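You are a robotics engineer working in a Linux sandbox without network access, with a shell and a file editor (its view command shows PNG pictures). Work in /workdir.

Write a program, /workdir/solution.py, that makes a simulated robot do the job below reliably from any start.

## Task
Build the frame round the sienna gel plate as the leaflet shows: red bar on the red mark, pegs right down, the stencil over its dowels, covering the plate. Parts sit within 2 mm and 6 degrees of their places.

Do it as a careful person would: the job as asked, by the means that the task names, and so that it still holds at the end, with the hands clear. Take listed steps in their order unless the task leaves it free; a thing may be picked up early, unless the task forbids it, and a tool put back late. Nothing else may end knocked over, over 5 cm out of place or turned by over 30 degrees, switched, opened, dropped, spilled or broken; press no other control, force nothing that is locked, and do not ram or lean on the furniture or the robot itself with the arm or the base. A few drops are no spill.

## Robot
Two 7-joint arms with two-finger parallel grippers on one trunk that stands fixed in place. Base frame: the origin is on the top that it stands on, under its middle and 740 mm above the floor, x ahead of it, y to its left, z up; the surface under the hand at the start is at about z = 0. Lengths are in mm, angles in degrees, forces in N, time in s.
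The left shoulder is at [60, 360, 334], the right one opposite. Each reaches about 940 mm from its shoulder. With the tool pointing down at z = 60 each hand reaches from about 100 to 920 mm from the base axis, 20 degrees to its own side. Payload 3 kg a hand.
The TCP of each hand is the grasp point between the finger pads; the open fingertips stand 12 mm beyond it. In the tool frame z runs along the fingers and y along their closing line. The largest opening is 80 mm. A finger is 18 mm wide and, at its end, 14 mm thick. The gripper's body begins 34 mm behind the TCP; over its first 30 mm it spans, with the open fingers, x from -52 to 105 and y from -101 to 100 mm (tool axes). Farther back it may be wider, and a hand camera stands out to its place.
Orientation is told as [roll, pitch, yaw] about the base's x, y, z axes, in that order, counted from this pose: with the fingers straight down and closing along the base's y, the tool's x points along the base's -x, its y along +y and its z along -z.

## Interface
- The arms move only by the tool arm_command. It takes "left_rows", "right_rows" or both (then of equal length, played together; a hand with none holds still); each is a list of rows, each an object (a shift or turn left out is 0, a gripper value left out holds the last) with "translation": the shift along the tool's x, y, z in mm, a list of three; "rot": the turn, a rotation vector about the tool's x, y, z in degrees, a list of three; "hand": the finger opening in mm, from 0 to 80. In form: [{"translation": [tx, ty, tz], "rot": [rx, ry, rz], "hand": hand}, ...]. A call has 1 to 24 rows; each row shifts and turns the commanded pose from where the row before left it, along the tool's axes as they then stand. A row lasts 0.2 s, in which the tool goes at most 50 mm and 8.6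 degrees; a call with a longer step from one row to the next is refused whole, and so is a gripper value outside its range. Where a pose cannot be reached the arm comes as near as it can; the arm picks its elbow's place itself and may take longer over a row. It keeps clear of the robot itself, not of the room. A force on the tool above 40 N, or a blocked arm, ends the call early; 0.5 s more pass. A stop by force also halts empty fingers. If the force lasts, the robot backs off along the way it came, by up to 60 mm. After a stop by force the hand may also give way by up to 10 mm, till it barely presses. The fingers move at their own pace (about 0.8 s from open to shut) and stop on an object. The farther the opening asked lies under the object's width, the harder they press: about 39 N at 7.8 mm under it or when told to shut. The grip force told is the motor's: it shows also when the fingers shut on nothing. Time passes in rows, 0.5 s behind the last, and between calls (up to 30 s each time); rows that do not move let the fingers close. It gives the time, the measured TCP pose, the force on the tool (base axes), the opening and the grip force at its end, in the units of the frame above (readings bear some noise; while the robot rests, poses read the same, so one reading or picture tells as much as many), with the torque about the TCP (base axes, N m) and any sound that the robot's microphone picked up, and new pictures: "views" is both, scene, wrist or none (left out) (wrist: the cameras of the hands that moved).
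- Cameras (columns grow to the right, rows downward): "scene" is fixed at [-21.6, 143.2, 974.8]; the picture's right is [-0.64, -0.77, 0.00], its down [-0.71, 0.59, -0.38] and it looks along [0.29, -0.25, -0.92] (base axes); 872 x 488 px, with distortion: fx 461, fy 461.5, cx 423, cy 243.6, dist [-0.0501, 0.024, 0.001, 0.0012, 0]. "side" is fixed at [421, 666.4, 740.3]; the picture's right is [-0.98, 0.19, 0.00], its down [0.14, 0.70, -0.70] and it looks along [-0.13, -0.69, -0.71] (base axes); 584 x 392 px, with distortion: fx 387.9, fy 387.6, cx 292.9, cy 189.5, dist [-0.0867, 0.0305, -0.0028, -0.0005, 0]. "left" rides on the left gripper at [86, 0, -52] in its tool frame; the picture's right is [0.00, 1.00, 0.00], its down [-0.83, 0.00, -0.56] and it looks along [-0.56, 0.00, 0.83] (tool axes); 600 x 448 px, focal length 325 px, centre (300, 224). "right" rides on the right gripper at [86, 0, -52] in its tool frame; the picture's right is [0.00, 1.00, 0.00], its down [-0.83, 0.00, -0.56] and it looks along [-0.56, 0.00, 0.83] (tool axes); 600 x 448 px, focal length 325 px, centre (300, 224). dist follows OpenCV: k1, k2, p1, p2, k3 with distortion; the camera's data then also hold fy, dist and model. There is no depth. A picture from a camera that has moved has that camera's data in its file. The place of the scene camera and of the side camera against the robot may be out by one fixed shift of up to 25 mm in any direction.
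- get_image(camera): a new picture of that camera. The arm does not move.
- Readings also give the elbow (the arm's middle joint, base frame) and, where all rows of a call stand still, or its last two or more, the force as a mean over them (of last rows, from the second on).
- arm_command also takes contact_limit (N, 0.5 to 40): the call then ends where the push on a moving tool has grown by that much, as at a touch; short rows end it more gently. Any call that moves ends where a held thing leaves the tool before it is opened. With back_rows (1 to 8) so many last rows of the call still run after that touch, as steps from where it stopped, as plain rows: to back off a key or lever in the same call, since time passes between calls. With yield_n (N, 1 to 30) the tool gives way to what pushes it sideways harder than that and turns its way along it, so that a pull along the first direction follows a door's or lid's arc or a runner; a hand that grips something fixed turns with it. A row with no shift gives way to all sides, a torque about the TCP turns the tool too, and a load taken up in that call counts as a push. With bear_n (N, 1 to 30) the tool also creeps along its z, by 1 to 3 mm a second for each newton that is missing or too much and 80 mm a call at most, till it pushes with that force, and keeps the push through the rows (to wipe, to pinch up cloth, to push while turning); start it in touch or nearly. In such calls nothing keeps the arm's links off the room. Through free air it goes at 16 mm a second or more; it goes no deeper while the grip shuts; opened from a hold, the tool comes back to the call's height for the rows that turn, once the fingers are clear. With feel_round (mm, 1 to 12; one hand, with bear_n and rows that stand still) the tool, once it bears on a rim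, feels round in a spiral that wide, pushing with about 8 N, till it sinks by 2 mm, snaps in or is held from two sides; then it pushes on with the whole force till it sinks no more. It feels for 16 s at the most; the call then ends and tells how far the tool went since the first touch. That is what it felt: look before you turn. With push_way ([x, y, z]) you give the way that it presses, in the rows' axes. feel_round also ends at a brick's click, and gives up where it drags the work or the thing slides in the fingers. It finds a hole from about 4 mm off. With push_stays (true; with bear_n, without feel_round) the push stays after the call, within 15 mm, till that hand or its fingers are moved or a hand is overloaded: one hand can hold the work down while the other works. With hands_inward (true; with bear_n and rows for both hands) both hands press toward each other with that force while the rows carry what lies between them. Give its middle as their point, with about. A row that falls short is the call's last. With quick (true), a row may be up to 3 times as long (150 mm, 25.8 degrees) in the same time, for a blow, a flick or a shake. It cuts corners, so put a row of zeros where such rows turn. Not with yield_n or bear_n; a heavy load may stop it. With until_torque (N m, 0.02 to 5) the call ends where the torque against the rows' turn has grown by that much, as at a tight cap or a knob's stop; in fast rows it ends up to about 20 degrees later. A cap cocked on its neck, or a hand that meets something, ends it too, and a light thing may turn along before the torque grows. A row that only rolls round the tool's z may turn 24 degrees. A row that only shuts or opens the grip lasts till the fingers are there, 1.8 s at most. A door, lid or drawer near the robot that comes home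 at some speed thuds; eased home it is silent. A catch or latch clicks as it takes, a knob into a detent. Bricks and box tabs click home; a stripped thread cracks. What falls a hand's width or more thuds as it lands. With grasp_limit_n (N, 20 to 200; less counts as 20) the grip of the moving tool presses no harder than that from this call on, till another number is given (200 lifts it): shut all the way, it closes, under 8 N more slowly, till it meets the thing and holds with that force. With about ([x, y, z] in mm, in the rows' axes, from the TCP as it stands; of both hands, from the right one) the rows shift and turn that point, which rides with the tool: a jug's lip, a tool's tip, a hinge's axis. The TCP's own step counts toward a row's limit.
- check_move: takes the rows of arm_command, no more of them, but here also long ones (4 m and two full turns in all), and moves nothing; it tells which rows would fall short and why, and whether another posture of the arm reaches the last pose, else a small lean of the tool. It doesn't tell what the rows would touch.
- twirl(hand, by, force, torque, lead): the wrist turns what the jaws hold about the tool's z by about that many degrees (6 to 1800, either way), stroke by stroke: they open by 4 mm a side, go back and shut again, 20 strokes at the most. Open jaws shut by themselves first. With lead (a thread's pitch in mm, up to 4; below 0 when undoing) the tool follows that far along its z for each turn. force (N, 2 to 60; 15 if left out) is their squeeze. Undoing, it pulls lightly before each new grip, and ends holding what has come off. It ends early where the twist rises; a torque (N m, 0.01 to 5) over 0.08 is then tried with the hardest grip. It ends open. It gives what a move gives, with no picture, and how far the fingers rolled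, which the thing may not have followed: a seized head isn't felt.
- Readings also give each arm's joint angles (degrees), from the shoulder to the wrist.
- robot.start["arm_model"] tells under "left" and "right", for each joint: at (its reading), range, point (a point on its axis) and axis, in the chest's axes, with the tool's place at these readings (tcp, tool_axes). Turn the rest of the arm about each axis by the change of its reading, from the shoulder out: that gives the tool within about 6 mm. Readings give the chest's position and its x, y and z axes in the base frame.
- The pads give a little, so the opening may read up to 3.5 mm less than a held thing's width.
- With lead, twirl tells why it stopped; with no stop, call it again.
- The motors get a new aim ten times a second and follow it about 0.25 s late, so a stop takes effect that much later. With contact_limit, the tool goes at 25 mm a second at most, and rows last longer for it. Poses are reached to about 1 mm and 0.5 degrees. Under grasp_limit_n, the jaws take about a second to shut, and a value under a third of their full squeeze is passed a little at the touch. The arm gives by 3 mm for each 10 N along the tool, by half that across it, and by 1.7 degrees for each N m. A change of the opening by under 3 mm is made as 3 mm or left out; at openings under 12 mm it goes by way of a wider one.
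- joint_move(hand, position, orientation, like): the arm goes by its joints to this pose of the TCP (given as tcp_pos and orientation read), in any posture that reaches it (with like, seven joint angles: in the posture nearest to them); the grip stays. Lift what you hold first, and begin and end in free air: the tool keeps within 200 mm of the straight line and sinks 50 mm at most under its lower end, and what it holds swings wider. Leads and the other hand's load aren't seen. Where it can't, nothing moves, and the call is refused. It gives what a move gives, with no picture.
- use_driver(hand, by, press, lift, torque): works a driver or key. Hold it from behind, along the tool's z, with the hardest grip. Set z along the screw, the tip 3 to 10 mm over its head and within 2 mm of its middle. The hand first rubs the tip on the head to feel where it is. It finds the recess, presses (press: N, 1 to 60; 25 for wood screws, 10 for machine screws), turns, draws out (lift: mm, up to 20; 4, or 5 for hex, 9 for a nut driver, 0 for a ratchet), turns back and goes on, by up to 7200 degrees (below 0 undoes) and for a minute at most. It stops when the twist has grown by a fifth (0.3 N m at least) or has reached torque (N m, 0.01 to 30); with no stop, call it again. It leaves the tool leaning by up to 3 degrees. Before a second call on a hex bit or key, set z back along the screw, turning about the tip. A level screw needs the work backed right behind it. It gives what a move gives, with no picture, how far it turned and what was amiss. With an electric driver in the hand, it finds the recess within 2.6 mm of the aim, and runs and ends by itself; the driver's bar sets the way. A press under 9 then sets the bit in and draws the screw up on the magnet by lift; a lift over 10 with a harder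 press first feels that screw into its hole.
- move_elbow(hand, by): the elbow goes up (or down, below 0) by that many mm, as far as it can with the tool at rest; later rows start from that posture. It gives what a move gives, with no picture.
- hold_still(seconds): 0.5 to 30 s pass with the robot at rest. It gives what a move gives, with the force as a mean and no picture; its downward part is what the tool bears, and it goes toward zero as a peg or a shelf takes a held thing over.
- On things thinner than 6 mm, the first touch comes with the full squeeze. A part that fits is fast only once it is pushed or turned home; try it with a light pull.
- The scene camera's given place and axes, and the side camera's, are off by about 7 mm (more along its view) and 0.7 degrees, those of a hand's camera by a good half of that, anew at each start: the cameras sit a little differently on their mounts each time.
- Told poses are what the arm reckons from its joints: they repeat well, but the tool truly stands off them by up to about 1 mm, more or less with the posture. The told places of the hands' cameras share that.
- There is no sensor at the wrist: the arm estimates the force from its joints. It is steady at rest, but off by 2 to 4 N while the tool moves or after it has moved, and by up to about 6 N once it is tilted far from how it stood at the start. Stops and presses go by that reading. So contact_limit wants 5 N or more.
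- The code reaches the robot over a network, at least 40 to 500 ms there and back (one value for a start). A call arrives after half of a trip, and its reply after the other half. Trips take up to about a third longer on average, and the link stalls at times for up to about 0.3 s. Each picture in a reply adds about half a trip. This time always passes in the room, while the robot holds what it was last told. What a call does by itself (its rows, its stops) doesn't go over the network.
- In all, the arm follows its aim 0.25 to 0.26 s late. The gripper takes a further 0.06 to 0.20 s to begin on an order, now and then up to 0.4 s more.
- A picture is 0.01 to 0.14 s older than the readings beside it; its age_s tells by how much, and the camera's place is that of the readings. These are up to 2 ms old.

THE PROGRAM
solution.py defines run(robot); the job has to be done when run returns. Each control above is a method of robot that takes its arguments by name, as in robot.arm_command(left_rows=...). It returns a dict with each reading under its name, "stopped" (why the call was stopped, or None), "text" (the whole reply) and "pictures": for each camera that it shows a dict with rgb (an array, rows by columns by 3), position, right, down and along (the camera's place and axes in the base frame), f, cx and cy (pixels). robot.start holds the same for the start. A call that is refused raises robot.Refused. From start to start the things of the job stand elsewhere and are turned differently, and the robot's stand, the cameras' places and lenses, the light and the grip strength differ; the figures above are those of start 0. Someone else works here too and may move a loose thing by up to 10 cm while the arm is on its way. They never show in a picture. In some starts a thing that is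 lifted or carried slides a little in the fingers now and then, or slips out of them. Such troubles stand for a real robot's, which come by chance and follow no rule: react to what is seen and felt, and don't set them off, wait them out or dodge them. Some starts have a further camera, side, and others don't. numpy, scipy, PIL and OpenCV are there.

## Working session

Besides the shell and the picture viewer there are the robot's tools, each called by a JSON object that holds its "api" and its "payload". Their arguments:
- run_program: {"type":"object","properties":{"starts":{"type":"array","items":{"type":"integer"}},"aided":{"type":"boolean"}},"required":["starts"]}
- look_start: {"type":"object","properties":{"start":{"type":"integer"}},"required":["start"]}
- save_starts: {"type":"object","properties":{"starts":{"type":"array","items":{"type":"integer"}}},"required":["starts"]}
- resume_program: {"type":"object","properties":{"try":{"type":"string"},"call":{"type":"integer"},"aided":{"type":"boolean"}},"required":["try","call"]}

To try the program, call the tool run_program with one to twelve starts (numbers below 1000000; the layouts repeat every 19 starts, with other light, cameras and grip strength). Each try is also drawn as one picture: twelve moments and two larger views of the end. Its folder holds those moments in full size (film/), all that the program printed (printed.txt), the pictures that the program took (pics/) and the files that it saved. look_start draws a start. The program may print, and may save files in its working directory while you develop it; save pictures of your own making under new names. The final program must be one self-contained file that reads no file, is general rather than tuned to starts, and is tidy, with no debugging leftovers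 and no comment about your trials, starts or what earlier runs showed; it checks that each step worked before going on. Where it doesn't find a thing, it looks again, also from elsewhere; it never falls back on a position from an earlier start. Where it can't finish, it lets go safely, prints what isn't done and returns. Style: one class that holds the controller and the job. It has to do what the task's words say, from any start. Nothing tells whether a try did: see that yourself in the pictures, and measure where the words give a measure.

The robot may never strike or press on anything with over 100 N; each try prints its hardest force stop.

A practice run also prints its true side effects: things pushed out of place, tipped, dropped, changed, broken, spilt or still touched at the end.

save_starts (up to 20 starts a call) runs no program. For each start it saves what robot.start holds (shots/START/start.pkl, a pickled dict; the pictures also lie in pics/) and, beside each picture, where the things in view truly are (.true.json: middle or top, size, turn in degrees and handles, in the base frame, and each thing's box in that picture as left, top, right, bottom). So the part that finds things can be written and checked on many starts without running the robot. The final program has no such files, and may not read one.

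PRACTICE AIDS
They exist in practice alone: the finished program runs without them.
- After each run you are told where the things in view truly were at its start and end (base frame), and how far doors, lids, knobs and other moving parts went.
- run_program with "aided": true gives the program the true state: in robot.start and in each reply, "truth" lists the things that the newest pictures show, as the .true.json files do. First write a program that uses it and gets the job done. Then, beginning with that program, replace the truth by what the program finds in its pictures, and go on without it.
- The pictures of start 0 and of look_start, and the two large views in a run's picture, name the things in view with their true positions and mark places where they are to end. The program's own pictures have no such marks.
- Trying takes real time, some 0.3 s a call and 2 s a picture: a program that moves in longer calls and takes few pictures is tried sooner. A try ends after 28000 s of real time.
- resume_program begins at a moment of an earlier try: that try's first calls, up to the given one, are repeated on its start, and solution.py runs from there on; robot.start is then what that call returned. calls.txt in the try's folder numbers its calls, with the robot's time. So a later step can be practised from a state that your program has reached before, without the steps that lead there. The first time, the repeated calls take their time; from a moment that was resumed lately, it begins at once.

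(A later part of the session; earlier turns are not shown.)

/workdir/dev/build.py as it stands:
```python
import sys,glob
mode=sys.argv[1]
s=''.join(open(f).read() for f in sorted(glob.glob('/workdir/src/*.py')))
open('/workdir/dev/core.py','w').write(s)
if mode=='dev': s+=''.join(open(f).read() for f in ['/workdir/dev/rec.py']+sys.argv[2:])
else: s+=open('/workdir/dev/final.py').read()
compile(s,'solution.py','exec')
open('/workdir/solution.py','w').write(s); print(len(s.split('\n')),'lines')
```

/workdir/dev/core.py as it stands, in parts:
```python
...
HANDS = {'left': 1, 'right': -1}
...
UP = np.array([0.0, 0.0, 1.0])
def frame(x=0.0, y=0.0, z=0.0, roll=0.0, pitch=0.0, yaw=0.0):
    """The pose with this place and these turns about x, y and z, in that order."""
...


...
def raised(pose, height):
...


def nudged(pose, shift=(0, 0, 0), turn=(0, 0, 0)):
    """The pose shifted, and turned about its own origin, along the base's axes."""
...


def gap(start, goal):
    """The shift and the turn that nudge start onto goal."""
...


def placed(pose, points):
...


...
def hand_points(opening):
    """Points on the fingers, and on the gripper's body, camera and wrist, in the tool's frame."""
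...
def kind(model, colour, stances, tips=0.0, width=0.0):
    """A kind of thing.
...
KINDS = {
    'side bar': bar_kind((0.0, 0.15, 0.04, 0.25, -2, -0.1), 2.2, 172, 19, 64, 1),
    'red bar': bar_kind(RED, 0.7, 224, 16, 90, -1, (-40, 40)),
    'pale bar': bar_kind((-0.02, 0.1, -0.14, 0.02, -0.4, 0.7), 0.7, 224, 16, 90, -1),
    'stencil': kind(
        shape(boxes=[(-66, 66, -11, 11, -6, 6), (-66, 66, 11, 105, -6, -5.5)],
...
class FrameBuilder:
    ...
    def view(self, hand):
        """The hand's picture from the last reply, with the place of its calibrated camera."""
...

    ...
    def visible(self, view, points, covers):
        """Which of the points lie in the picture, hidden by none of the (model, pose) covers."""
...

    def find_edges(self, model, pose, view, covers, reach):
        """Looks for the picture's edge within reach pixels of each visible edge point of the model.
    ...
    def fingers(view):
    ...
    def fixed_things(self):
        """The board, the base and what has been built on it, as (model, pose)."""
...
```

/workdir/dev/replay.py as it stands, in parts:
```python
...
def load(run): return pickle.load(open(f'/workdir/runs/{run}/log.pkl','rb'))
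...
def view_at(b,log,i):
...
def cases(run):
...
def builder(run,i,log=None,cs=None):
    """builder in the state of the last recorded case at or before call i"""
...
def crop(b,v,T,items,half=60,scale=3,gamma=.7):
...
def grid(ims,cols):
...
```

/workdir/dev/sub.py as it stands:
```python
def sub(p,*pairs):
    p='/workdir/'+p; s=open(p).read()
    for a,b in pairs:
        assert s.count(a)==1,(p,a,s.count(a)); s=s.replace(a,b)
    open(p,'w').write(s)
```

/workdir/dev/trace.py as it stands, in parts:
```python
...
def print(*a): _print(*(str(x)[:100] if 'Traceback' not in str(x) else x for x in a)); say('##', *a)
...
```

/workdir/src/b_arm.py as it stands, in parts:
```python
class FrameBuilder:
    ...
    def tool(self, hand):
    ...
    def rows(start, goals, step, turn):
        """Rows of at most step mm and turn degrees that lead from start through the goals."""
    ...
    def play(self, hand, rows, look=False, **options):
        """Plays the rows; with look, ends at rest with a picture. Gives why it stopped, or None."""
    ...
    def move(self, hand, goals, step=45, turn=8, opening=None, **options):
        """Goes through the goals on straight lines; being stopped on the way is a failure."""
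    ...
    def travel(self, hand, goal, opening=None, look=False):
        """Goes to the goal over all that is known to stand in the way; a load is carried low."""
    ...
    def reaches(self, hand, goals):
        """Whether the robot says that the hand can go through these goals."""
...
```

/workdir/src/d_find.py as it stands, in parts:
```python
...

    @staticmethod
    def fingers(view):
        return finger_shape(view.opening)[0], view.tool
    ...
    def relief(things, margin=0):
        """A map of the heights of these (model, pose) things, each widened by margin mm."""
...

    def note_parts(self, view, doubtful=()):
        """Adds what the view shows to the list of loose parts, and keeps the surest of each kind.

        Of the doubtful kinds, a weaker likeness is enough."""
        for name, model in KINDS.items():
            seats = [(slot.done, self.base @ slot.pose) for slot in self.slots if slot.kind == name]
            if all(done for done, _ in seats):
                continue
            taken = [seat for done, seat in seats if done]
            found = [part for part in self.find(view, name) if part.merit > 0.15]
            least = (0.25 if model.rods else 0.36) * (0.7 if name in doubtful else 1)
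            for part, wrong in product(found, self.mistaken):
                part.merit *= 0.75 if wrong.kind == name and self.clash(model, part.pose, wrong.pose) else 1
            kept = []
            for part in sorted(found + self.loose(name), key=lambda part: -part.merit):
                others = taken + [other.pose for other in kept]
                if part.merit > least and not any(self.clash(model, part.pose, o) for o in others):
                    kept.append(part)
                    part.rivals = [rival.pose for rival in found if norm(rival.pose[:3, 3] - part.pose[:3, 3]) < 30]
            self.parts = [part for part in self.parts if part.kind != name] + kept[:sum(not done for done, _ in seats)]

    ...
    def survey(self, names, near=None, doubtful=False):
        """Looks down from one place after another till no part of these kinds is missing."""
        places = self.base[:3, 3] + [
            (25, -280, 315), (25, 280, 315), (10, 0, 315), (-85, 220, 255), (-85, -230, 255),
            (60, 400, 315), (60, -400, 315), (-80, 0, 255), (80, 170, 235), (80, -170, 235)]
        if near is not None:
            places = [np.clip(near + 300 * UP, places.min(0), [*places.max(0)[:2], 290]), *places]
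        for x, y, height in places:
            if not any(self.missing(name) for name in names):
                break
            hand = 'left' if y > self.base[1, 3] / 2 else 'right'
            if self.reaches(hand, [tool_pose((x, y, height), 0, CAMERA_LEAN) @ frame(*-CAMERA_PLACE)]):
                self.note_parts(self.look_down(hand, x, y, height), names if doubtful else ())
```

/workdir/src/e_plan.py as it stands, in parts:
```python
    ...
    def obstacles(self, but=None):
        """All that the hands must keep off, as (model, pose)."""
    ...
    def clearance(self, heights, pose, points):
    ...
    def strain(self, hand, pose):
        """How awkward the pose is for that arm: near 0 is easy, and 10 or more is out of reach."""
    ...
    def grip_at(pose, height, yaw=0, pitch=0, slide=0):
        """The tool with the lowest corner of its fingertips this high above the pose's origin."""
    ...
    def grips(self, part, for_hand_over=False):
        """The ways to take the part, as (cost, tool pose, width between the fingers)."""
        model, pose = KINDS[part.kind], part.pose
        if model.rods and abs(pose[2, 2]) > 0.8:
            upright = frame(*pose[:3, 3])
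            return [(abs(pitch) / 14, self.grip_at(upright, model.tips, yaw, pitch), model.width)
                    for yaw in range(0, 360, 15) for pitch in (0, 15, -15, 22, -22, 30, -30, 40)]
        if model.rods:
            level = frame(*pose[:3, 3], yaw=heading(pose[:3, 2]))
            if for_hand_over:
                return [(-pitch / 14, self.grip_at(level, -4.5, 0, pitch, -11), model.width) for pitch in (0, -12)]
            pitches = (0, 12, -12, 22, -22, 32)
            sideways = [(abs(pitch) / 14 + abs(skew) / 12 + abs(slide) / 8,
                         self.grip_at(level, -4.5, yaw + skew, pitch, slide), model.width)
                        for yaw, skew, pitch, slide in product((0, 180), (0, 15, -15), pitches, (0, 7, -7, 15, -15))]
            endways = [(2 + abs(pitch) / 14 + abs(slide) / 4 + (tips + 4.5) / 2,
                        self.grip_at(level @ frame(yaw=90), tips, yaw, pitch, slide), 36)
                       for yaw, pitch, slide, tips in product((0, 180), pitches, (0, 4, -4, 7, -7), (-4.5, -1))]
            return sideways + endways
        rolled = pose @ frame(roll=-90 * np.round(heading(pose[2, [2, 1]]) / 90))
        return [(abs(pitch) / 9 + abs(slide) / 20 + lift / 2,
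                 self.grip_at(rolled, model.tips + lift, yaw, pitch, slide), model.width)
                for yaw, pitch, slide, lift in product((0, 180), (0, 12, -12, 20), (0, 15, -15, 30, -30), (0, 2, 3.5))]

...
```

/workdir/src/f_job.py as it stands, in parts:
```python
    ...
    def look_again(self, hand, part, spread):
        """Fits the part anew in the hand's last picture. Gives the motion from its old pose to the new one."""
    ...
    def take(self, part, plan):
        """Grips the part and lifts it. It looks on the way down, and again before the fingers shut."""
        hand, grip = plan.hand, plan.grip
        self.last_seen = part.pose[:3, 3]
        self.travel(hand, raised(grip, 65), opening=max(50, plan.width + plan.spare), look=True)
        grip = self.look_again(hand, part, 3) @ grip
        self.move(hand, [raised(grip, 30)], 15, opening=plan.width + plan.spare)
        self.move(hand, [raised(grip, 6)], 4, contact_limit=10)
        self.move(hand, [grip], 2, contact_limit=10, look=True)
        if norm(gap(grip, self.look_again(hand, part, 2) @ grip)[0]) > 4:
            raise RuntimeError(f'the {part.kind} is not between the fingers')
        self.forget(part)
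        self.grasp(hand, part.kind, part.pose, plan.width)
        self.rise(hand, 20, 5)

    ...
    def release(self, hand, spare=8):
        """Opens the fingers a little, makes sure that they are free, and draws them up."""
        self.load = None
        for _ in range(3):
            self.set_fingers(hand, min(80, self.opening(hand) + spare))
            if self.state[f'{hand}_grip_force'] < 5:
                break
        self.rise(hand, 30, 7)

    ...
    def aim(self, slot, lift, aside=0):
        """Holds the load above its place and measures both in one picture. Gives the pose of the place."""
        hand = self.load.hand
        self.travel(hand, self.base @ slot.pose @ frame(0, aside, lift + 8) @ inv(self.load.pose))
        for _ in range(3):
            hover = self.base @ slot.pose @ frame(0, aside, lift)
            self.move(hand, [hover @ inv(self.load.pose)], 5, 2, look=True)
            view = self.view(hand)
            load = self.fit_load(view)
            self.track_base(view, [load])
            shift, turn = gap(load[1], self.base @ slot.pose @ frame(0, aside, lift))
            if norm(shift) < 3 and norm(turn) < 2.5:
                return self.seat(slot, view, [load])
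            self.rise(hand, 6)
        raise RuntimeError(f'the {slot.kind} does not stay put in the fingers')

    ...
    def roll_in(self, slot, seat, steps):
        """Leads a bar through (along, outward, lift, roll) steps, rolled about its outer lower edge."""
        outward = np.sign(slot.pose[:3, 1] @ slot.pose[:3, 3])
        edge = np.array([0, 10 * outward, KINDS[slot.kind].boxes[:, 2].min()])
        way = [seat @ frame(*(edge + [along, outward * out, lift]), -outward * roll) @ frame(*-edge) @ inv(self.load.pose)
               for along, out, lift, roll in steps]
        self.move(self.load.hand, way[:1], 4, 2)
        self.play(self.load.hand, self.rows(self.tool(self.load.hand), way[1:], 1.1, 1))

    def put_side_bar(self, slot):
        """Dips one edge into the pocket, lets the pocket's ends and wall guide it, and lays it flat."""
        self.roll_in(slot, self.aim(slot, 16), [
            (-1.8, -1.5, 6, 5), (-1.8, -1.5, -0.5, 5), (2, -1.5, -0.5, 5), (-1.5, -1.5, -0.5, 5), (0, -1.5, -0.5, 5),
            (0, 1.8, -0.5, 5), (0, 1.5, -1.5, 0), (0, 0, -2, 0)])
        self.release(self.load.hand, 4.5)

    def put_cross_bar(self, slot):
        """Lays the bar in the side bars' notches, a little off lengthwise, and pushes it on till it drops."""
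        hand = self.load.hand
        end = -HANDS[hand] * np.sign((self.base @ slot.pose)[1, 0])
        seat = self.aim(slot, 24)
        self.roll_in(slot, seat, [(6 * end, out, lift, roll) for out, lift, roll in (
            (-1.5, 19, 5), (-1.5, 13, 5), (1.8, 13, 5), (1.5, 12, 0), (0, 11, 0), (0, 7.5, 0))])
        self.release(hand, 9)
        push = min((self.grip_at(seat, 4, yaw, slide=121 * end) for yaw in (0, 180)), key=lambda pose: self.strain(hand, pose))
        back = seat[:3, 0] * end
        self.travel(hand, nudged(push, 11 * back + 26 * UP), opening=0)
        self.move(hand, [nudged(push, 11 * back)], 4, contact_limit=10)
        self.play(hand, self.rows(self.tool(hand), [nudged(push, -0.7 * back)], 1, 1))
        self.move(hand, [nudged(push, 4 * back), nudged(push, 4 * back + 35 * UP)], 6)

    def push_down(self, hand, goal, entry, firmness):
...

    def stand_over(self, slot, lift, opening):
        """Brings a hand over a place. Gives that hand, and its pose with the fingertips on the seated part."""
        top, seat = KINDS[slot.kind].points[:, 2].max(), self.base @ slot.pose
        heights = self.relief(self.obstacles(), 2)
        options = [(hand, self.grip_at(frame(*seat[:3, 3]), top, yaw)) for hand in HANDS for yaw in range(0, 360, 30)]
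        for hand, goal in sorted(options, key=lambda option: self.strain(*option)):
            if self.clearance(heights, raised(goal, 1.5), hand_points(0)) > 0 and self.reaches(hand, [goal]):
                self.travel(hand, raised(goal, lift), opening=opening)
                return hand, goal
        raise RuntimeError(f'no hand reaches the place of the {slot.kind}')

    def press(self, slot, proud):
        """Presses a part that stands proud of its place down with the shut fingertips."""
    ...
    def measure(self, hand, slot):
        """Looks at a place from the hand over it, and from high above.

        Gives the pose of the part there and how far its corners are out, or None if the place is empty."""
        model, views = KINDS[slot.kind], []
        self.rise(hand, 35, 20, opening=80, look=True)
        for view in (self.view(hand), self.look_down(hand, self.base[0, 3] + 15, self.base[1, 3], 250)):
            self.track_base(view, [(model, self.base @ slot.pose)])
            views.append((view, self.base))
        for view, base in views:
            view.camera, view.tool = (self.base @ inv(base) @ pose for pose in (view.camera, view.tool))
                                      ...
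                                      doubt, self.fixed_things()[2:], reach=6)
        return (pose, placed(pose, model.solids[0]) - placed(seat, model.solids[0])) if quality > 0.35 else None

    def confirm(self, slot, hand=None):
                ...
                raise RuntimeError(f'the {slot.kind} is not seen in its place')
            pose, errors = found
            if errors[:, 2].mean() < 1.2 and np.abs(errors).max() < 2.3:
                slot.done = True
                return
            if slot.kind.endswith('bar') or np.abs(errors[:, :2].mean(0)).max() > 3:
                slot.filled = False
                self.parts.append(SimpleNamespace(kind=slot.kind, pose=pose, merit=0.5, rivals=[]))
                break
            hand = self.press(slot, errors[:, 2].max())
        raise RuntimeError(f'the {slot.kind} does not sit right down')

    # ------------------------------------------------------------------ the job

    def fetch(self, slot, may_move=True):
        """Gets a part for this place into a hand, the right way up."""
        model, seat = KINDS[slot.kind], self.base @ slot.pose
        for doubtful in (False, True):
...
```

```bash
cd /workdir && cat > /tmp/a.py <<'E'
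import sys; sys.path.insert(0,'dev')
from replay import *
run='028_start18'; log=load(run); cs=cases(run); ims=[]
for i in (296,299,330,397):
    print(i,log[i][0],list(log[i][2].get('pictures',{})))
    b=builder(run,i,log,cs); v=view_at(b,log,i); T=frame(186,268,6,pitch=90,yaw=1)
    m=KINDS['dowel']
    print(len(b.find_edges(m,T,v,[],3)),len(b.find_edges(m,T,v,[b.fingers(v)],3)),len(b.find_edges(m,T,v,b.fixed_things(),3)),len(b.find_edges(m,T,v,b.fixed_things()+[b.fingers(v)],3)))
    ims.append(crop(b,v,T,[(m,T)],half=90,scale=2))
grid(ims,4)
E
python /tmp/a.py
```

```text
296 arm_command ['right']
102 102 55 55
299 arm_command ['right']
102 102 14 14
330 arm_command ['right']
102 102 20 20
397 arm_command ['right']
101 101 19 19
```

View /tmp/m.png

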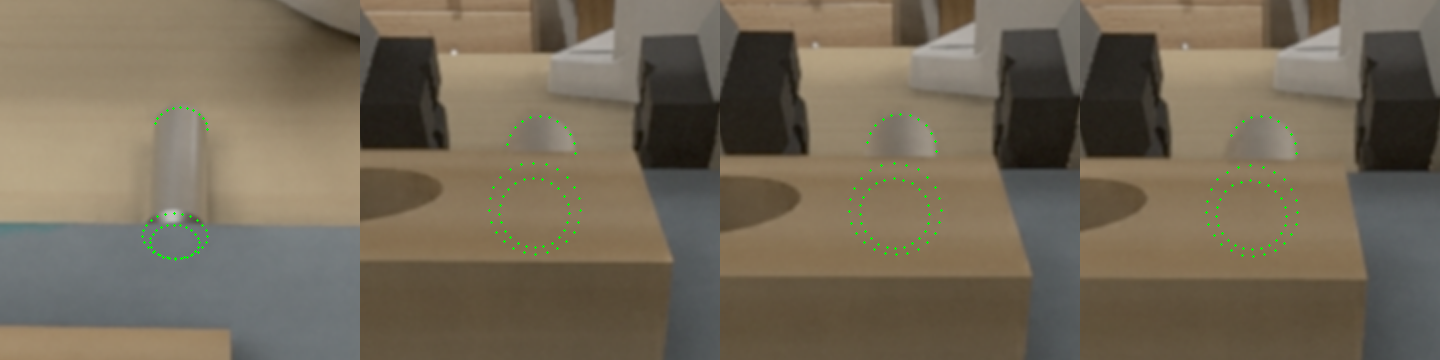

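```bash
cd /workdir && python - <<'E'
import sys; sys.path.insert(0,'dev')
from sub import sub
sub('src/f_job.py',
("""        if norm(gap(grip, self.look_again(hand, part, 2) @ grip)[0]) > 4:
""","""        in_sight = self.visible(self.view(hand), placed(part.pose, KINDS[part.kind].points), self.fixed_things()).mean() > 0.55
        if in_sight and norm(gap(grip, self.look_again(hand, part, 2) @ grip)[0]) > 4:
"""),
("""        self.move(self.load.hand, way[:1], 4, 2)
        self.play(self.load.hand, self.rows(self.tool(self.load.hand), way[1:], 1.1, 1))
""","""        hand = self.load.hand
        self.move(hand, way[:1], 4, 2)
        if self.play(hand, self.rows(self.tool(hand), way[1:], 1.1, 1)):
            self.play(hand, self.rows(self.tool(hand), way[-2:], 0.7, 0.7))
"""),
("""        self.release(self.load.hand, 4.5)
""","""        self.release(self.load.hand, 4.5)
"""),
("""        \"\"\"Lays the bar in the side bars' notches, a little off lengthwise, and pushes it on till it drops.\"\"\"
""","""        \"\"\"Lays the bar in the side bars' notches, a little off lengthwise, and nudges it home.\"\"\"
"""),
("""        push = min((self.grip_at(seat, 4, yaw, slide=121 * end) for yaw in (0, 180)), key=lambda pose: self.strain(hand, pose))
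        back = seat[:3, 0] * end
        self.travel(hand, nudged(push, 11 * back + 26 * UP), opening=0)
        self.move(hand, [nudged(push, 11 * back)], 4, contact_limit=10)
        self.play(hand, self.rows(self.tool(hand), [nudged(push, -0.7 * back)], 1, 1))
        self.move(hand, [nudged(push, 4 * back), nudged(push, 4 * back + 35 * UP)], 6)
""","""        self.nudge(hand, slot, seat, end, 0.7)

    def nudge_poses(self, slot, seat, end):
        \"\"\"The poses in which the shut fingers just touch this end of the seated bar.\"\"\"
        return [self.grip_at(seat, 4, yaw, slide=(KINDS[slot.kind].points[:, 0].max() + 9) * end) for yaw in (0, 180)]

    def nudge(self, hand, slot, seat, end, beyond):
        \"\"\"Pushes a bar lengthwise from this end, to a little beyond its place, so that it drops in.\"\"\"
        push = min(self.nudge_poses(slot, seat, end), key=lambda pose: self.strain(hand, pose))
        back = seat[:3, 0] * end
        self.travel(hand, nudged(push, 11 * back + 26 * UP), opening=0)
        self.move(hand, [nudged(push, 11 * back)], 4, contact_limit=10)
        self.play(hand, self.rows(self.tool(hand), [nudged(push, -beyond * back)], 1, 1))
        self.move(hand, [nudged(push, 4 * back), nudged(push, 4 * back + 35 * UP)], 6)
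"""),
("""    def stand_over(self, slot, lift, opening):
        \"\"\"Brings a hand over a place. Gives that hand, and its pose with the fingertips on the seated part.\"\"\"
        top, seat = KINDS[slot.kind].points[:, 2].max(), self.base @ slot.pose
        heights = self.relief(self.obstacles(), 2)
        options = [(hand, self.grip_at(frame(*seat[:3, 3]), top, yaw)) for hand in HANDS for yaw in range(0, 360, 30)]
        for hand, goal in sorted(options, key=lambda option: self.strain(*option)):
            if self.clearance(heights, raised(goal, 1.5), hand_points(0)) > 0 and self.reaches(hand, [goal]):
                self.travel(hand, raised(goal, lift), opening=opening)
                return hand, goal
        raise RuntimeError(f'no hand reaches the place of the {slot.kind}')
""","""    def stand_over(self, slot, lift, opening):
        \"\"\"Brings a hand over a place. Gives that hand, and its pose with the fingertips on the seated part.\"\"\"
        top, seat = KINDS[slot.kind].points[:, 2].max(), self.base @ slot.pose
        hand, goal = self.easiest([self.grip_at(frame(*seat[:3, 3]), top, yaw) for yaw in range(0, 360, 30)])
        self.travel(hand, raised(goal, lift), opening=opening)
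        return hand, goal
"""),
("""        for _ in range(3):
            found = self.measure(hand, slot)
""","""        for attempt in range(4):
            found = self.measure(hand, slot)
"""),
("""            pose, errors = found
            if errors[:, 2].mean() < 1.2 and np.abs(errors).max() < 2.3:
                slot.done = True
                return
            if slot.kind.endswith('bar') or np.abs(errors[:, :2].mean(0)).max() > 3:
                slot.filled = False
                self.parts.append(SimpleNamespace(kind=slot.kind, pose=pose, merit=0.5, rivals=[]))
                break
            hand = self.press(slot, errors[:, 2].max())
        raise""","""            pose, errors = found
            is_bar, (along, across, proud) = slot.kind.endswith('bar'), errors.mean(0)
            slot.done = proud < 1.2 and np.abs(errors).max() < (1.8 if is_bar else 2.3)
            if slot.done:
                return
            if is_bar and attempt < 3 and np.abs(errors[:, 1]).max() < 3 and abs(along) < 10 and proud < 10:
                end, seat = np.sign(along), self.base @ slot.pose
                hand = self.easiest(self.nudge_poses(slot, seat, end))[0]
                self.nudge(hand, slot, seat, end, 0.7 + 0.7 * attempt)
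            elif not is_bar and max(abs(along), abs(across)) < 3:
                hand = self.press(slot, errors[:, 2].max())
            else:
                slot.filled = False
                self.parts.append(SimpleNamespace(kind=slot.kind, pose=pose, merit=0.5, rivals=[]))
                break
        raise"""),
("""        Gives the pose of the part there and how far its corners are out, or None if the place is empty.\"\"\"""",
"""        Gives the pose of the part there and how far its corners are out along its own axes, or None.\"\"\""""),
("""        return (pose, placed(pose, model.solids[0]) - placed(seat, model.solids[0])) if quality > 0.35 else None""",
"""        return (pose, placed(inv(seat) @ pose, model.solids[0]) - model.solids[0]) if quality > 0.35 else None"""),
)
sub('src/e_plan.py',
("""    @staticmethod
    def alike(""","""    def easiest(self, goals):
        \"\"\"The hand, and the one of these poses, that its shut fingers reach most easily.\"\"\"
        heights = self.relief(self.obstacles(), 2)
        for hand, goal in sorted(product(HANDS, goals), key=lambda option: self.strain(*option)):
            if self.clearance(heights, raised(goal, 1.5), hand_points(0)) > 0 and self.reaches(hand, [goal]):
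                return hand, goal
        raise RuntimeError('no hand reaches the place')

    @staticmethod
    def alike("""),
("""product((0, 180), (0, 12, -12, 20), (0, 15, -15, 30, -30), (0, 2, 3.5))]""","""product((0, 180), (0, 12, -12, 20), (0, 15, -15, 30, -30, 53, -53), (0, 2, 3.5))]"""),
)
sub('src/d_find.py',
("""    def note_parts(self, view, doubtful=()):
        \"\"\"Adds what the view shows to the list of loose parts, and keeps the surest of each kind.

        Of the doubtful kinds, a weaker likeness is enough.\"\"\"
        for name, model in KINDS.items():
""","""    def note_parts(self, view, names, doubtful):
        \"\"\"Adds what the view shows of these kinds to the list of loose parts, and keeps the surest.

        With doubtful, a weaker likeness is enough.\"\"\"
        for name in names:
            model = KINDS[name]
"""),
("(0.7 if name in doubtful else 1)","(0.7 if doubtful else 1)"),
("names if doubtful else ())","names, doubtful)"),
)
E
grep -n "reaches(hand, \[tool_pose" src/d_find.py; python dev/build.py dev dev/trace.py; sed -n '1,5p;55,66p' runs/028_start4/calls.txt | cut -c1-150
```

```text
218:            if self.reaches(hand, [tool_pose((x, y, height), 0, CAMERA_LEAN) @ frame(*-CAMERA_PLACE)]):
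1293 lines
1 3.3 s arm_command
2 4.3 s arm_command
3 7.8 s arm_command
4 9.3 s arm_command
5 12.7 s arm_command
55 143.0 s arm_command
56 144.7 s arm_command
57 150.2 s arm_command
58 151.4 s arm_command
59 152.9 s arm_command
60 154.7 s arm_command
61 156.4 s arm_command
62 162.2 s arm_command
63 163.1 s arm_command
64 164.7 s arm_command
65 169.3 s arm_command
66 170.9 s arm_command
```

{"api": "run_program", "payload": {"starts": [2,4,6,8,9,11], "aided": true}}

```text
start 2: the program ran to its end; ended at 805 s after 371 calls; force stops 0; side effects: none; picture: runs/029_start2/film.png
truly, at the start (base frame, mm): dark side bar middle [385.0, 183.0, 22.0], turned -88.0 degrees; dark side bar middle [358.0, -173.0, 22.0], turned 85.0 degrees; pale front bar middle [385.0, -227.0, 20.0], turned 1.0 degrees; red back bar middle [383.0, -320.0, 20.0], turned -22.0 degrees; yellow peg middle [245.0, -167.0, 30.0], turned -90.0 degrees; yellow peg middle [245.0, -217.0, 30.0], turned -90.0 degrees; yellow peg middle [245.0, -267.0, 30.0], turned -90.0 degrees; yellow peg middle [245.0, -317.0, 30.0], turned -90.0 degrees; register dowel middle [245.0, 198.0, 30.0], turned -90.0 degrees; register dowel middle [288.0, 304.0, 30.0], turned 9.0 degrees; framed pebble stencil middle [410.0, 287.0, 19.0], turned 77.0 degrees; frame leaflet middle [619.0, -3.0, 133.0], turned -91.0 degrees; gel plate base middle [320.0, 8.0, 26.0], turned -90.0 degrees; frame project board middle [355.0, 8.0, 16.0], turned -90.0 degrees; spotted cloth middle [332.0, 521.0, 15.0], its own corners [[468.0, 591.0, 1.0], [253.0, 601.0, 1.0], [205.0, 443.0, 1.0], [448.0, 453.0, 2.0]], 38% lying open
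truly, at the end (base frame, mm): dark side bar middle [320.0, 97.0, 31.0], turned -90.0 degrees; dark side bar middle [320.0, -83.0, 31.0], turned 90.0 degrees; pale front bar middle [256.0, 7.0, 32.0], turned 90.0 degrees; red back bar middle [384.0, 7.0, 32.0], turned -90.0 degrees; yellow peg middle [384.0, 97.0, 34.0], turned -91.0 degrees; yellow peg middle [256.0, -82.0, 34.0], turned -90.0 degrees; yellow peg middle [256.0, 97.0, 34.0], turned -76.0 degrees; yellow peg middle [384.0, -83.0, 34.0], turned -90.0 degrees; register dowel middle [384.0, -33.0, 42.0], turned -89.0 degrees; register dowel middle [383.0, 48.0, 42.0], turned 8.0 degrees; framed pebble stencil middle [337.0, 7.0, 47.0], turned -90.0 degrees; teal t-shirt middle [329.0, -496.0, 32.0], its own corners (two of the hem, then the upper outer ends) [[241.0, -504.0, 2.0], [314.0, -491.0, 1.0], [374.0, -594.0, 1.0], [270.0, -420.0, 1.0]], the middle of its top edge [416.0, -519.0, 2.0], 21% lying open; spotted cloth middle [332.0, 521.0, 15.0], its own corners [[468.0, 591.0, 1.0], [253.0, 601.0, 1.0], [205.0, 443.0, 1.0], [448.0, 453.0, 2.0]], 38% lying open
The frame is built.
cpu 31 s

start 4: the program ran to its end; ended at 973 s after 484 calls; force stops 0; side effects: none; picture: runs/029_start4/film.png
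truly, at the start (base frame, mm): dark side bar middle [385.0, 183.0, 22.0], turned -88.0 degrees; dark side bar middle [385.0, -167.0, 22.0], turned -92.0 degrees; pale front bar middle [385.0, -227.0, 20.0], turned 1.0 degrees; red back bar middle [421.0, -318.0, 20.0], turned 149.0 degrees; yellow peg middle [245.0, -167.0, 30.0], turned -90.0 degrees; yellow peg middle [245.0, -217.0, 30.0], turned -90.0 degrees; yellow peg middle [245.0, -267.0, 30.0], turned -90.0 degrees; yellow peg middle [245.0, -317.0, 30.0], turned -90.0 degrees; register dowel middle [170.0, 147.0, 18.0], turned -137.0 degrees; register dowel middle [258.0, 301.0, 30.0], turned -134.0 degrees; framed pebble stencil middle [430.0, 303.0, 19.0], turned 15.0 degrees; frame leaflet middle [620.0, 8.0, 133.0], turned -90.0 degrees
truly, at the end (base frame, mm): dark side bar middle [320.0, 98.0, 31.0], turned -90.0 degrees; dark side bar middle [320.0, -82.0, 31.0], turned -90.0 degrees; pale front bar middle [256.0, 8.0, 32.0], turned 90.0 degrees; red back bar middle [383.0, 8.0, 32.0], turned 90.0 degrees; yellow peg middle [383.0, 98.0, 34.0], turned -90.0 degrees; yellow peg middle [255.0, -83.0, 34.0], turned -90.0 degrees; yellow peg middle [256.0, 98.0, 34.0], turned -79.0 degrees; yellow peg middle [383.0, -83.0, 34.0], turned -90.0 degrees; register dowel middle [383.0, 47.0, 42.0], turned 56.0 degrees; register dowel middle [383.0, -32.0, 42.0], turned -134.0 degrees; framed pebble stencil middle [336.0, 7.0, 47.0], turned -90.0 degrees; teal t-shirt middle [329.0, -496.0, 32.0], its own corners (two of the hem, then the upper outer ends) [[242.0, -503.0, 2.0], [314.0, -491.0, 1.0], [374.0, -594.0, 1.0], [270.0, -420.0, 1.0]], the middle of its top edge [416.0, -519.0, 2.0], 21%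 lying open; spotted cloth middle [332.0, 521.0, 15.0], its own corners [[468.0, 591.0, 1.0], [253.0, 601.0, 1.0], [205.0, 443.0, 1.0], [448.0, 453.0, 2.0]], 38% lying open
Fitting a dowel: stopped in row 19 (right hand): the held thing left the tool; the commanded pose is
Fitting a dowel: stopped in row 17 (right hand): the arm was blocked; the commanded pose is now the 
Setting down: stopped in row 3 (right hand): the arm was blocked (forearm on something outside); the
The frame is built.
cpu 37 s

start 6: the program ran to its end; ended at 800 s after 391 calls; force stops 0; side effects: none; picture: runs/029_start6/film.png
truly, at the start (base frame, mm): dark side bar middle [383.0, 203.0, 22.0], turned 91.0 degrees; dark side bar middle [385.0, -167.0, 22.0], turned -92.0 degrees; pale front bar middle [385.0, -227.0, 20.0], turned 1.0 degrees; red back bar middle [385.0, -287.0, 20.0], turned -1.0 degrees; yellow peg middle [245.0, -167.0, 30.0], turned -90.0 degrees; yellow peg middle [245.0, -217.0, 30.0], turned -90.0 degrees; yellow peg middle [245.0, -267.0, 30.0], turned -90.0 degrees; yellow peg middle [245.0, -317.0, 30.0], turned -90.0 degrees; register dowel middle [263.0, 212.0, 30.0], turned 85.0 degrees; register dowel middle [245.0, 258.0, 30.0], turned -90.0 degrees; framed pebble stencil middle [397.0, 323.0, 19.0], turned 148.0 degrees; frame leaflet middle [620.0, 8.0, 133.0], turned -90.0 degrees; frame project board middle [355.0, 8.0, 16.0], turned -90.0 degrees; gel plate base middle [320.0, 8.0, 26.0], turned -90.0 degrees; spotted cloth middle [332.0, 521.0, 15.0], its own corners [[468.0, 591.0, 1.0], [253.0, 601.0, 1.0], [205.0, 443.0, 1.0], [448.0, 453.0, 2.0]], 38% lying open
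truly, at the end (base frame, mm): dark side bar middle [319.0, 98.0, 31.0], turned 90.0 degrees; dark side bar middle [320.0, -82.0, 31.0], turned -90.0 degrees; pale front bar middle [256.0, 8.0, 32.0], turned 90.0 degrees; red back bar middle [384.0, 8.0, 32.0], turned 90.0 degrees; yellow peg middle [384.0, 98.0, 34.0], turned -90.0 degrees; yellow peg middle [256.0, -83.0, 34.0], turned -90.0 degrees; yellow peg middle [256.0, 97.0, 34.0], turned -91.0 degrees; yellow peg middle [384.0, -82.0, 34.0], turned -92.0 degrees; register dowel middle [384.0, -32.0, 42.0], turned 87.0 degrees; register dowel middle [384.0, 48.0, 42.0], turned -88.0 degrees; framed pebble stencil middle [337.0, 9.0, 47.0], turned -90.0 degrees; teal t-shirt middle [329.0, -496.0, 32.0], its own corners (two of the hem, then the upper outer ends) [[241.0, -504.0, 2.0], [314.0, -491.0, 1.0], [374.0, -594.0, 1.0], [270.0, -420.0, 1.0]], the middle of its top edge [416.0, -519.0, 2.0], 21% lying open; spotted cloth middle [332.0, 521.0, 15.0], its own corners [[468.0, 591.0, 1.0], [253.0, 601.0, 1.0], [205.0, 443.0, 1.0], [448.0, 453.0, 2.0]], 38% lying open
Fitting a peg: stopped in row 13 (left hand): the held thing left the tool; the commanded pose is no
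The frame is built.
cpu 31 s

start 8: the program ran to its end; ended at 710 s after 363 calls; force stops 0; side effects: none; picture: runs/029_start8/film.png
truly, at the start (base frame, mm): dark side bar middle [381.0, 170.0, 22.0], turned -85.0 degrees; dark side bar middle [385.0, -167.0, 22.0], turned -92.0 degrees; pale front bar middle [385.0, -227.0, 20.0], turned 1.0 degrees; red back bar middle [401.0, -292.0, 20.0], turned 15.0 degrees; yellow peg middle [245.0, -167.0, 30.0], turned -90.0 degrees; yellow peg middle [245.0, -217.0, 30.0], turned -90.0 degrees; yellow peg middle [245.0, -267.0, 30.0], turned -90.0 degrees; yellow peg middle [245.0, -317.0, 30.0], turned -90.0 degrees; register dowel middle [158.0, 142.0, 18.0], turned -83.0 degrees; register dowel middle [188.0, 283.0, 18.0], turned 80.0 degrees; framed pebble stencil middle [356.0, 312.0, 19.0], turned -148.0 degrees; frame leaflet middle [620.0, 8.0, 133.0], turned -90.0 degrees; teal t-shirt middle [329.0, -496.0, 32.0], its own corners (two of the hem, then the upper outer ends) [[241.0, -504.0, 2.0], [314.0, -491.0, 1.0], [374.0, -594.0, 1.0], [270.0, -420.0, 1.0]], the middle of its top edge [416.0, -519.0, 2.0], 21% lying open; frame project board middle [355.0, 8.0, 16.0], turned -90.0 degrees; gel plate base middle [320.0, 8.0, 26.0], turned -90.0 degrees
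truly, at the end (base frame, mm): dark side bar middle [320.0, 98.0, 31.0], turned -90.0 degrees; dark side bar middle [320.0, -82.0, 31.0], turned -90.0 degrees; pale front bar middle [256.0, 8.0, 32.0], turned 90.0 degrees; red back bar middle [384.0, 8.0, 32.0], turned 90.0 degrees; yellow peg middle [384.0, 98.0, 34.0], turned -90.0 degrees; yellow peg middle [256.0, -82.0, 34.0], turned -90.0 degrees; yellow peg middle [256.0, 98.0, 34.0], turned -92.0 degrees; yellow peg middle [384.0, -82.0, 34.0], turned -91.0 degrees; register dowel middle [384.0, -32.0, 42.0], turned -84.0 degrees; register dowel middle [384.0, 47.0, 42.0], turned 78.0 degrees; framed pebble stencil middle [337.0, 7.0, 47.0], turned -90.0 degrees; teal t-shirt middle [329.0, -496.0, 32.0], its own corners (two of the hem, then the upper outer ends) [[241.0, -504.0, 2.0], [314.0, -491.0, 1.0], [374.0, -594.0, 1.0], [270.0, -420.0, 1.0]], the middle of its top edge [416.0, -519.0, 2.0], 21% lying open; spotted cloth middle [332.0, 521.0, 15.0], its own corners [[468.0, 591.0, 1.0], [253.0, 601.0, 1.0], [205.0, 443.0, 1.0], [448.0, 453.0, 2.0]], 38% lying open
The frame is built.
cpu 29 s

start 9: the program ran to its end; ended at 656 s after 364 calls; force stops 0; side effects: none; picture: runs/029_start9/film.png
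truly, at the start (base frame, mm): dark side bar middle [385.0, 183.0, 22.0], turned -88.0 degrees; dark side bar middle [385.0, -167.0, 22.0], turned -92.0 degrees; pale front bar middle [385.0, -227.0, 20.0], turned 1.0 degrees; red back bar middle [385.0, -287.0, 20.0], turned -1.0 degrees; yellow peg middle [245.0, -167.0, 30.0], turned -90.0 degrees; yellow peg middle [245.0, -217.0, 30.0], turned -90.0 degrees; yellow peg middle [245.0, -267.0, 30.0], turned -90.0 degrees; yellow peg middle [245.0, -317.0, 30.0], turned -90.0 degrees; register dowel middle [195.0, 173.0, 18.0], turned -33.0 degrees; register dowel middle [289.0, 298.0, 30.0], turned 103.0 degrees; framed pebble stencil middle [413.0, 316.0, 19.0], turned -159.0 degrees; frame leaflet middle [620.0, 8.0, 133.0], turned -90.0 degrees; teal t-shirt middle [329.0, -496.0, 32.0], its own corners (two of the hem, then the upper outer ends) [[241.0, -504.0, 2.0], [314.0, -491.0, 1.0], [374.0, -594.0, 1.0], [270.0, -420.0, 1.0]], the middle of its top edge [416.0, -519.0, 2.0], 21% lying open; frame project board middle [355.0, 8.0, 16.0], turned -90.0 degrees; gel plate base middle [320.0, 8.0, 26.0], turned -90.0 degrees
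truly, at the end (base frame, mm): dark side bar middle [319.0, 98.0, 31.0], turned -90.0 degrees; dark side bar middle [320.0, -83.0, 31.0], turned -90.0 degrees; pale front bar middle [256.0, 7.0, 32.0], turned 90.0 degrees; red back bar middle [383.0, 8.0, 32.0], turned 90.0 degrees; yellow peg middle [383.0, 98.0, 34.0], turned -90.0 degrees; yellow peg middle [256.0, -82.0, 34.0], turned -90.0 degrees; yellow peg middle [256.0, 97.0, 34.0], turned -91.0 degrees; yellow peg middle [383.0, -83.0, 34.0], turned -90.0 degrees; register dowel middle [383.0, -32.0, 42.0], turned -37.0 degrees; register dowel middle [383.0, 47.0, 42.0], turned 100.0 degrees; framed pebble stencil middle [336.0, 8.0, 47.0], turned -90.0 degrees; teal t-shirt middle [329.0, -496.0, 32.0], its own corners (two of the hem, then the upper outer ends) [[241.0, -504.0, 2.0], [314.0, -491.0, 1.0], [374.0, -594.0, 1.0], [270.0, -420.0, 1.0]], the middle of its top edge [416.0, -519.0, 2.0], 21% lying open; spotted cloth middle [332.0, 521.0, 15.0], its own corners [[468.0, 591.0, 1.0], [253.0, 601.0, 1.0], [205.0, 443.0, 1.0], [448.0, 453.0, 2.0]], 38% lying open
The frame is built.
cpu 30 s

start 11: the program ran to its end; ended at 1521 s after 768 calls; force stops 0; side effects: none; picture: runs/029_start11/film.png
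truly, at the start (base frame, mm): dark side bar middle [385.0, 183.0, 22.0], turned -88.0 degrees; dark side bar middle [403.0, -167.0, 22.0], turned 97.0 degrees; pale front bar middle [385.0, -227.0, 20.0], turned 1.0 degrees; red back bar middle [385.0, -287.0, 20.0], turned -1.0 degrees; yellow peg middle [245.0, -167.0, 30.0], turned -90.0 degrees; yellow peg middle [245.0, -217.0, 30.0], turned -90.0 degrees; yellow peg middle [245.0, -267.0, 30.0], turned -90.0 degrees; yellow peg middle [245.0, -317.0, 30.0], turned -90.0 degrees; register dowel middle [214.0, 154.0, 30.0], turned -22.0 degrees; register dowel middle [234.0, 292.0, 30.0], turned -59.0 degrees; framed pebble stencil middle [403.0, 301.0, 19.0], turned 99.0 degrees; frame leaflet middle [620.0, 8.0, 133.0], turned -90.0 degrees; gel plate base middle [320.0, 8.0, 26.0], turned -90.0 degrees; frame project board middle [355.0, 8.0, 16.0], turned -90.0 degrees
truly, at the end (base frame, mm): dark side bar middle [320.0, 97.0, 31.0], turned -90.0 degrees; dark side bar middle [320.0, -83.0, 31.0], turned 90.0 degrees; pale front bar middle [256.0, 7.0, 32.0], turned 90.0 degrees; red back bar middle [384.0, 7.0, 32.0], turned 90.0 degrees; yellow peg middle [384.0, 97.0, 34.0], turned -94.0 degrees; yellow peg middle [256.0, -82.0, 34.0], turned -90.0 degrees; yellow peg middle [256.0, 97.0, 34.0], turned -75.0 degrees; yellow peg middle [384.0, -83.0, 34.0], turned -90.0 degrees; register dowel middle [384.0, -33.0, 42.0], turned -22.0 degrees; register dowel middle [384.0, 47.0, 42.0], turned -59.0 degrees; framed pebble stencil middle [414.0, 257.0, 19.0], turned 99.0 degrees; teal t-shirt middle [329.0, -496.0, 32.0], its own corners (two of the hem, then the upper outer ends) [[241.0, -504.0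, 2.0], [314.0, -491.0, 1.0], [374.0, -594.0, 1.0], [270.0, -420.0, 1.0]], the middle of its top edge [416.0, -519.0, 2.0], 21% lying open; spotted cloth middle [332.0, 521.0, 15.0], its own corners [[468.0, 591.0, 1.0], [253.0, 601.0, 1.0], [205.0, 443.0, 1.0], [448.0, 453.0, 2.0]], 38% lying open
Fitting a red bar: stopped in row 4 (left hand): the held thing left the tool; the commanded pose is
Fitting a red bar: stopped in row 8 (left hand): the held thing left the tool; the commanded pose is
Fitting a stencil: no hand can take the stencil
Fitting a stencil: no hand can take the stencil
Fitting a stencil: no hand can take the stencil
Fitting a stencil: no hand can take the stencil
Fitting a stencil: stopped in row 3 (right hand): the held thing left the tool; the commanded pose i
Fitting a stencil: no hand can take the stencil
Fitting a stencil: no hand can take the stencil
Fitting a stencil: no hand can take the stencil
Fitting a stencil: no hand can take the stencil
Fitting a stencil: no hand can take the stencil
Fitting a stencil: no stencil is found
Fitting a stencil: no hand can take the stencil
Not done: stencil.
cpu 128 s
```

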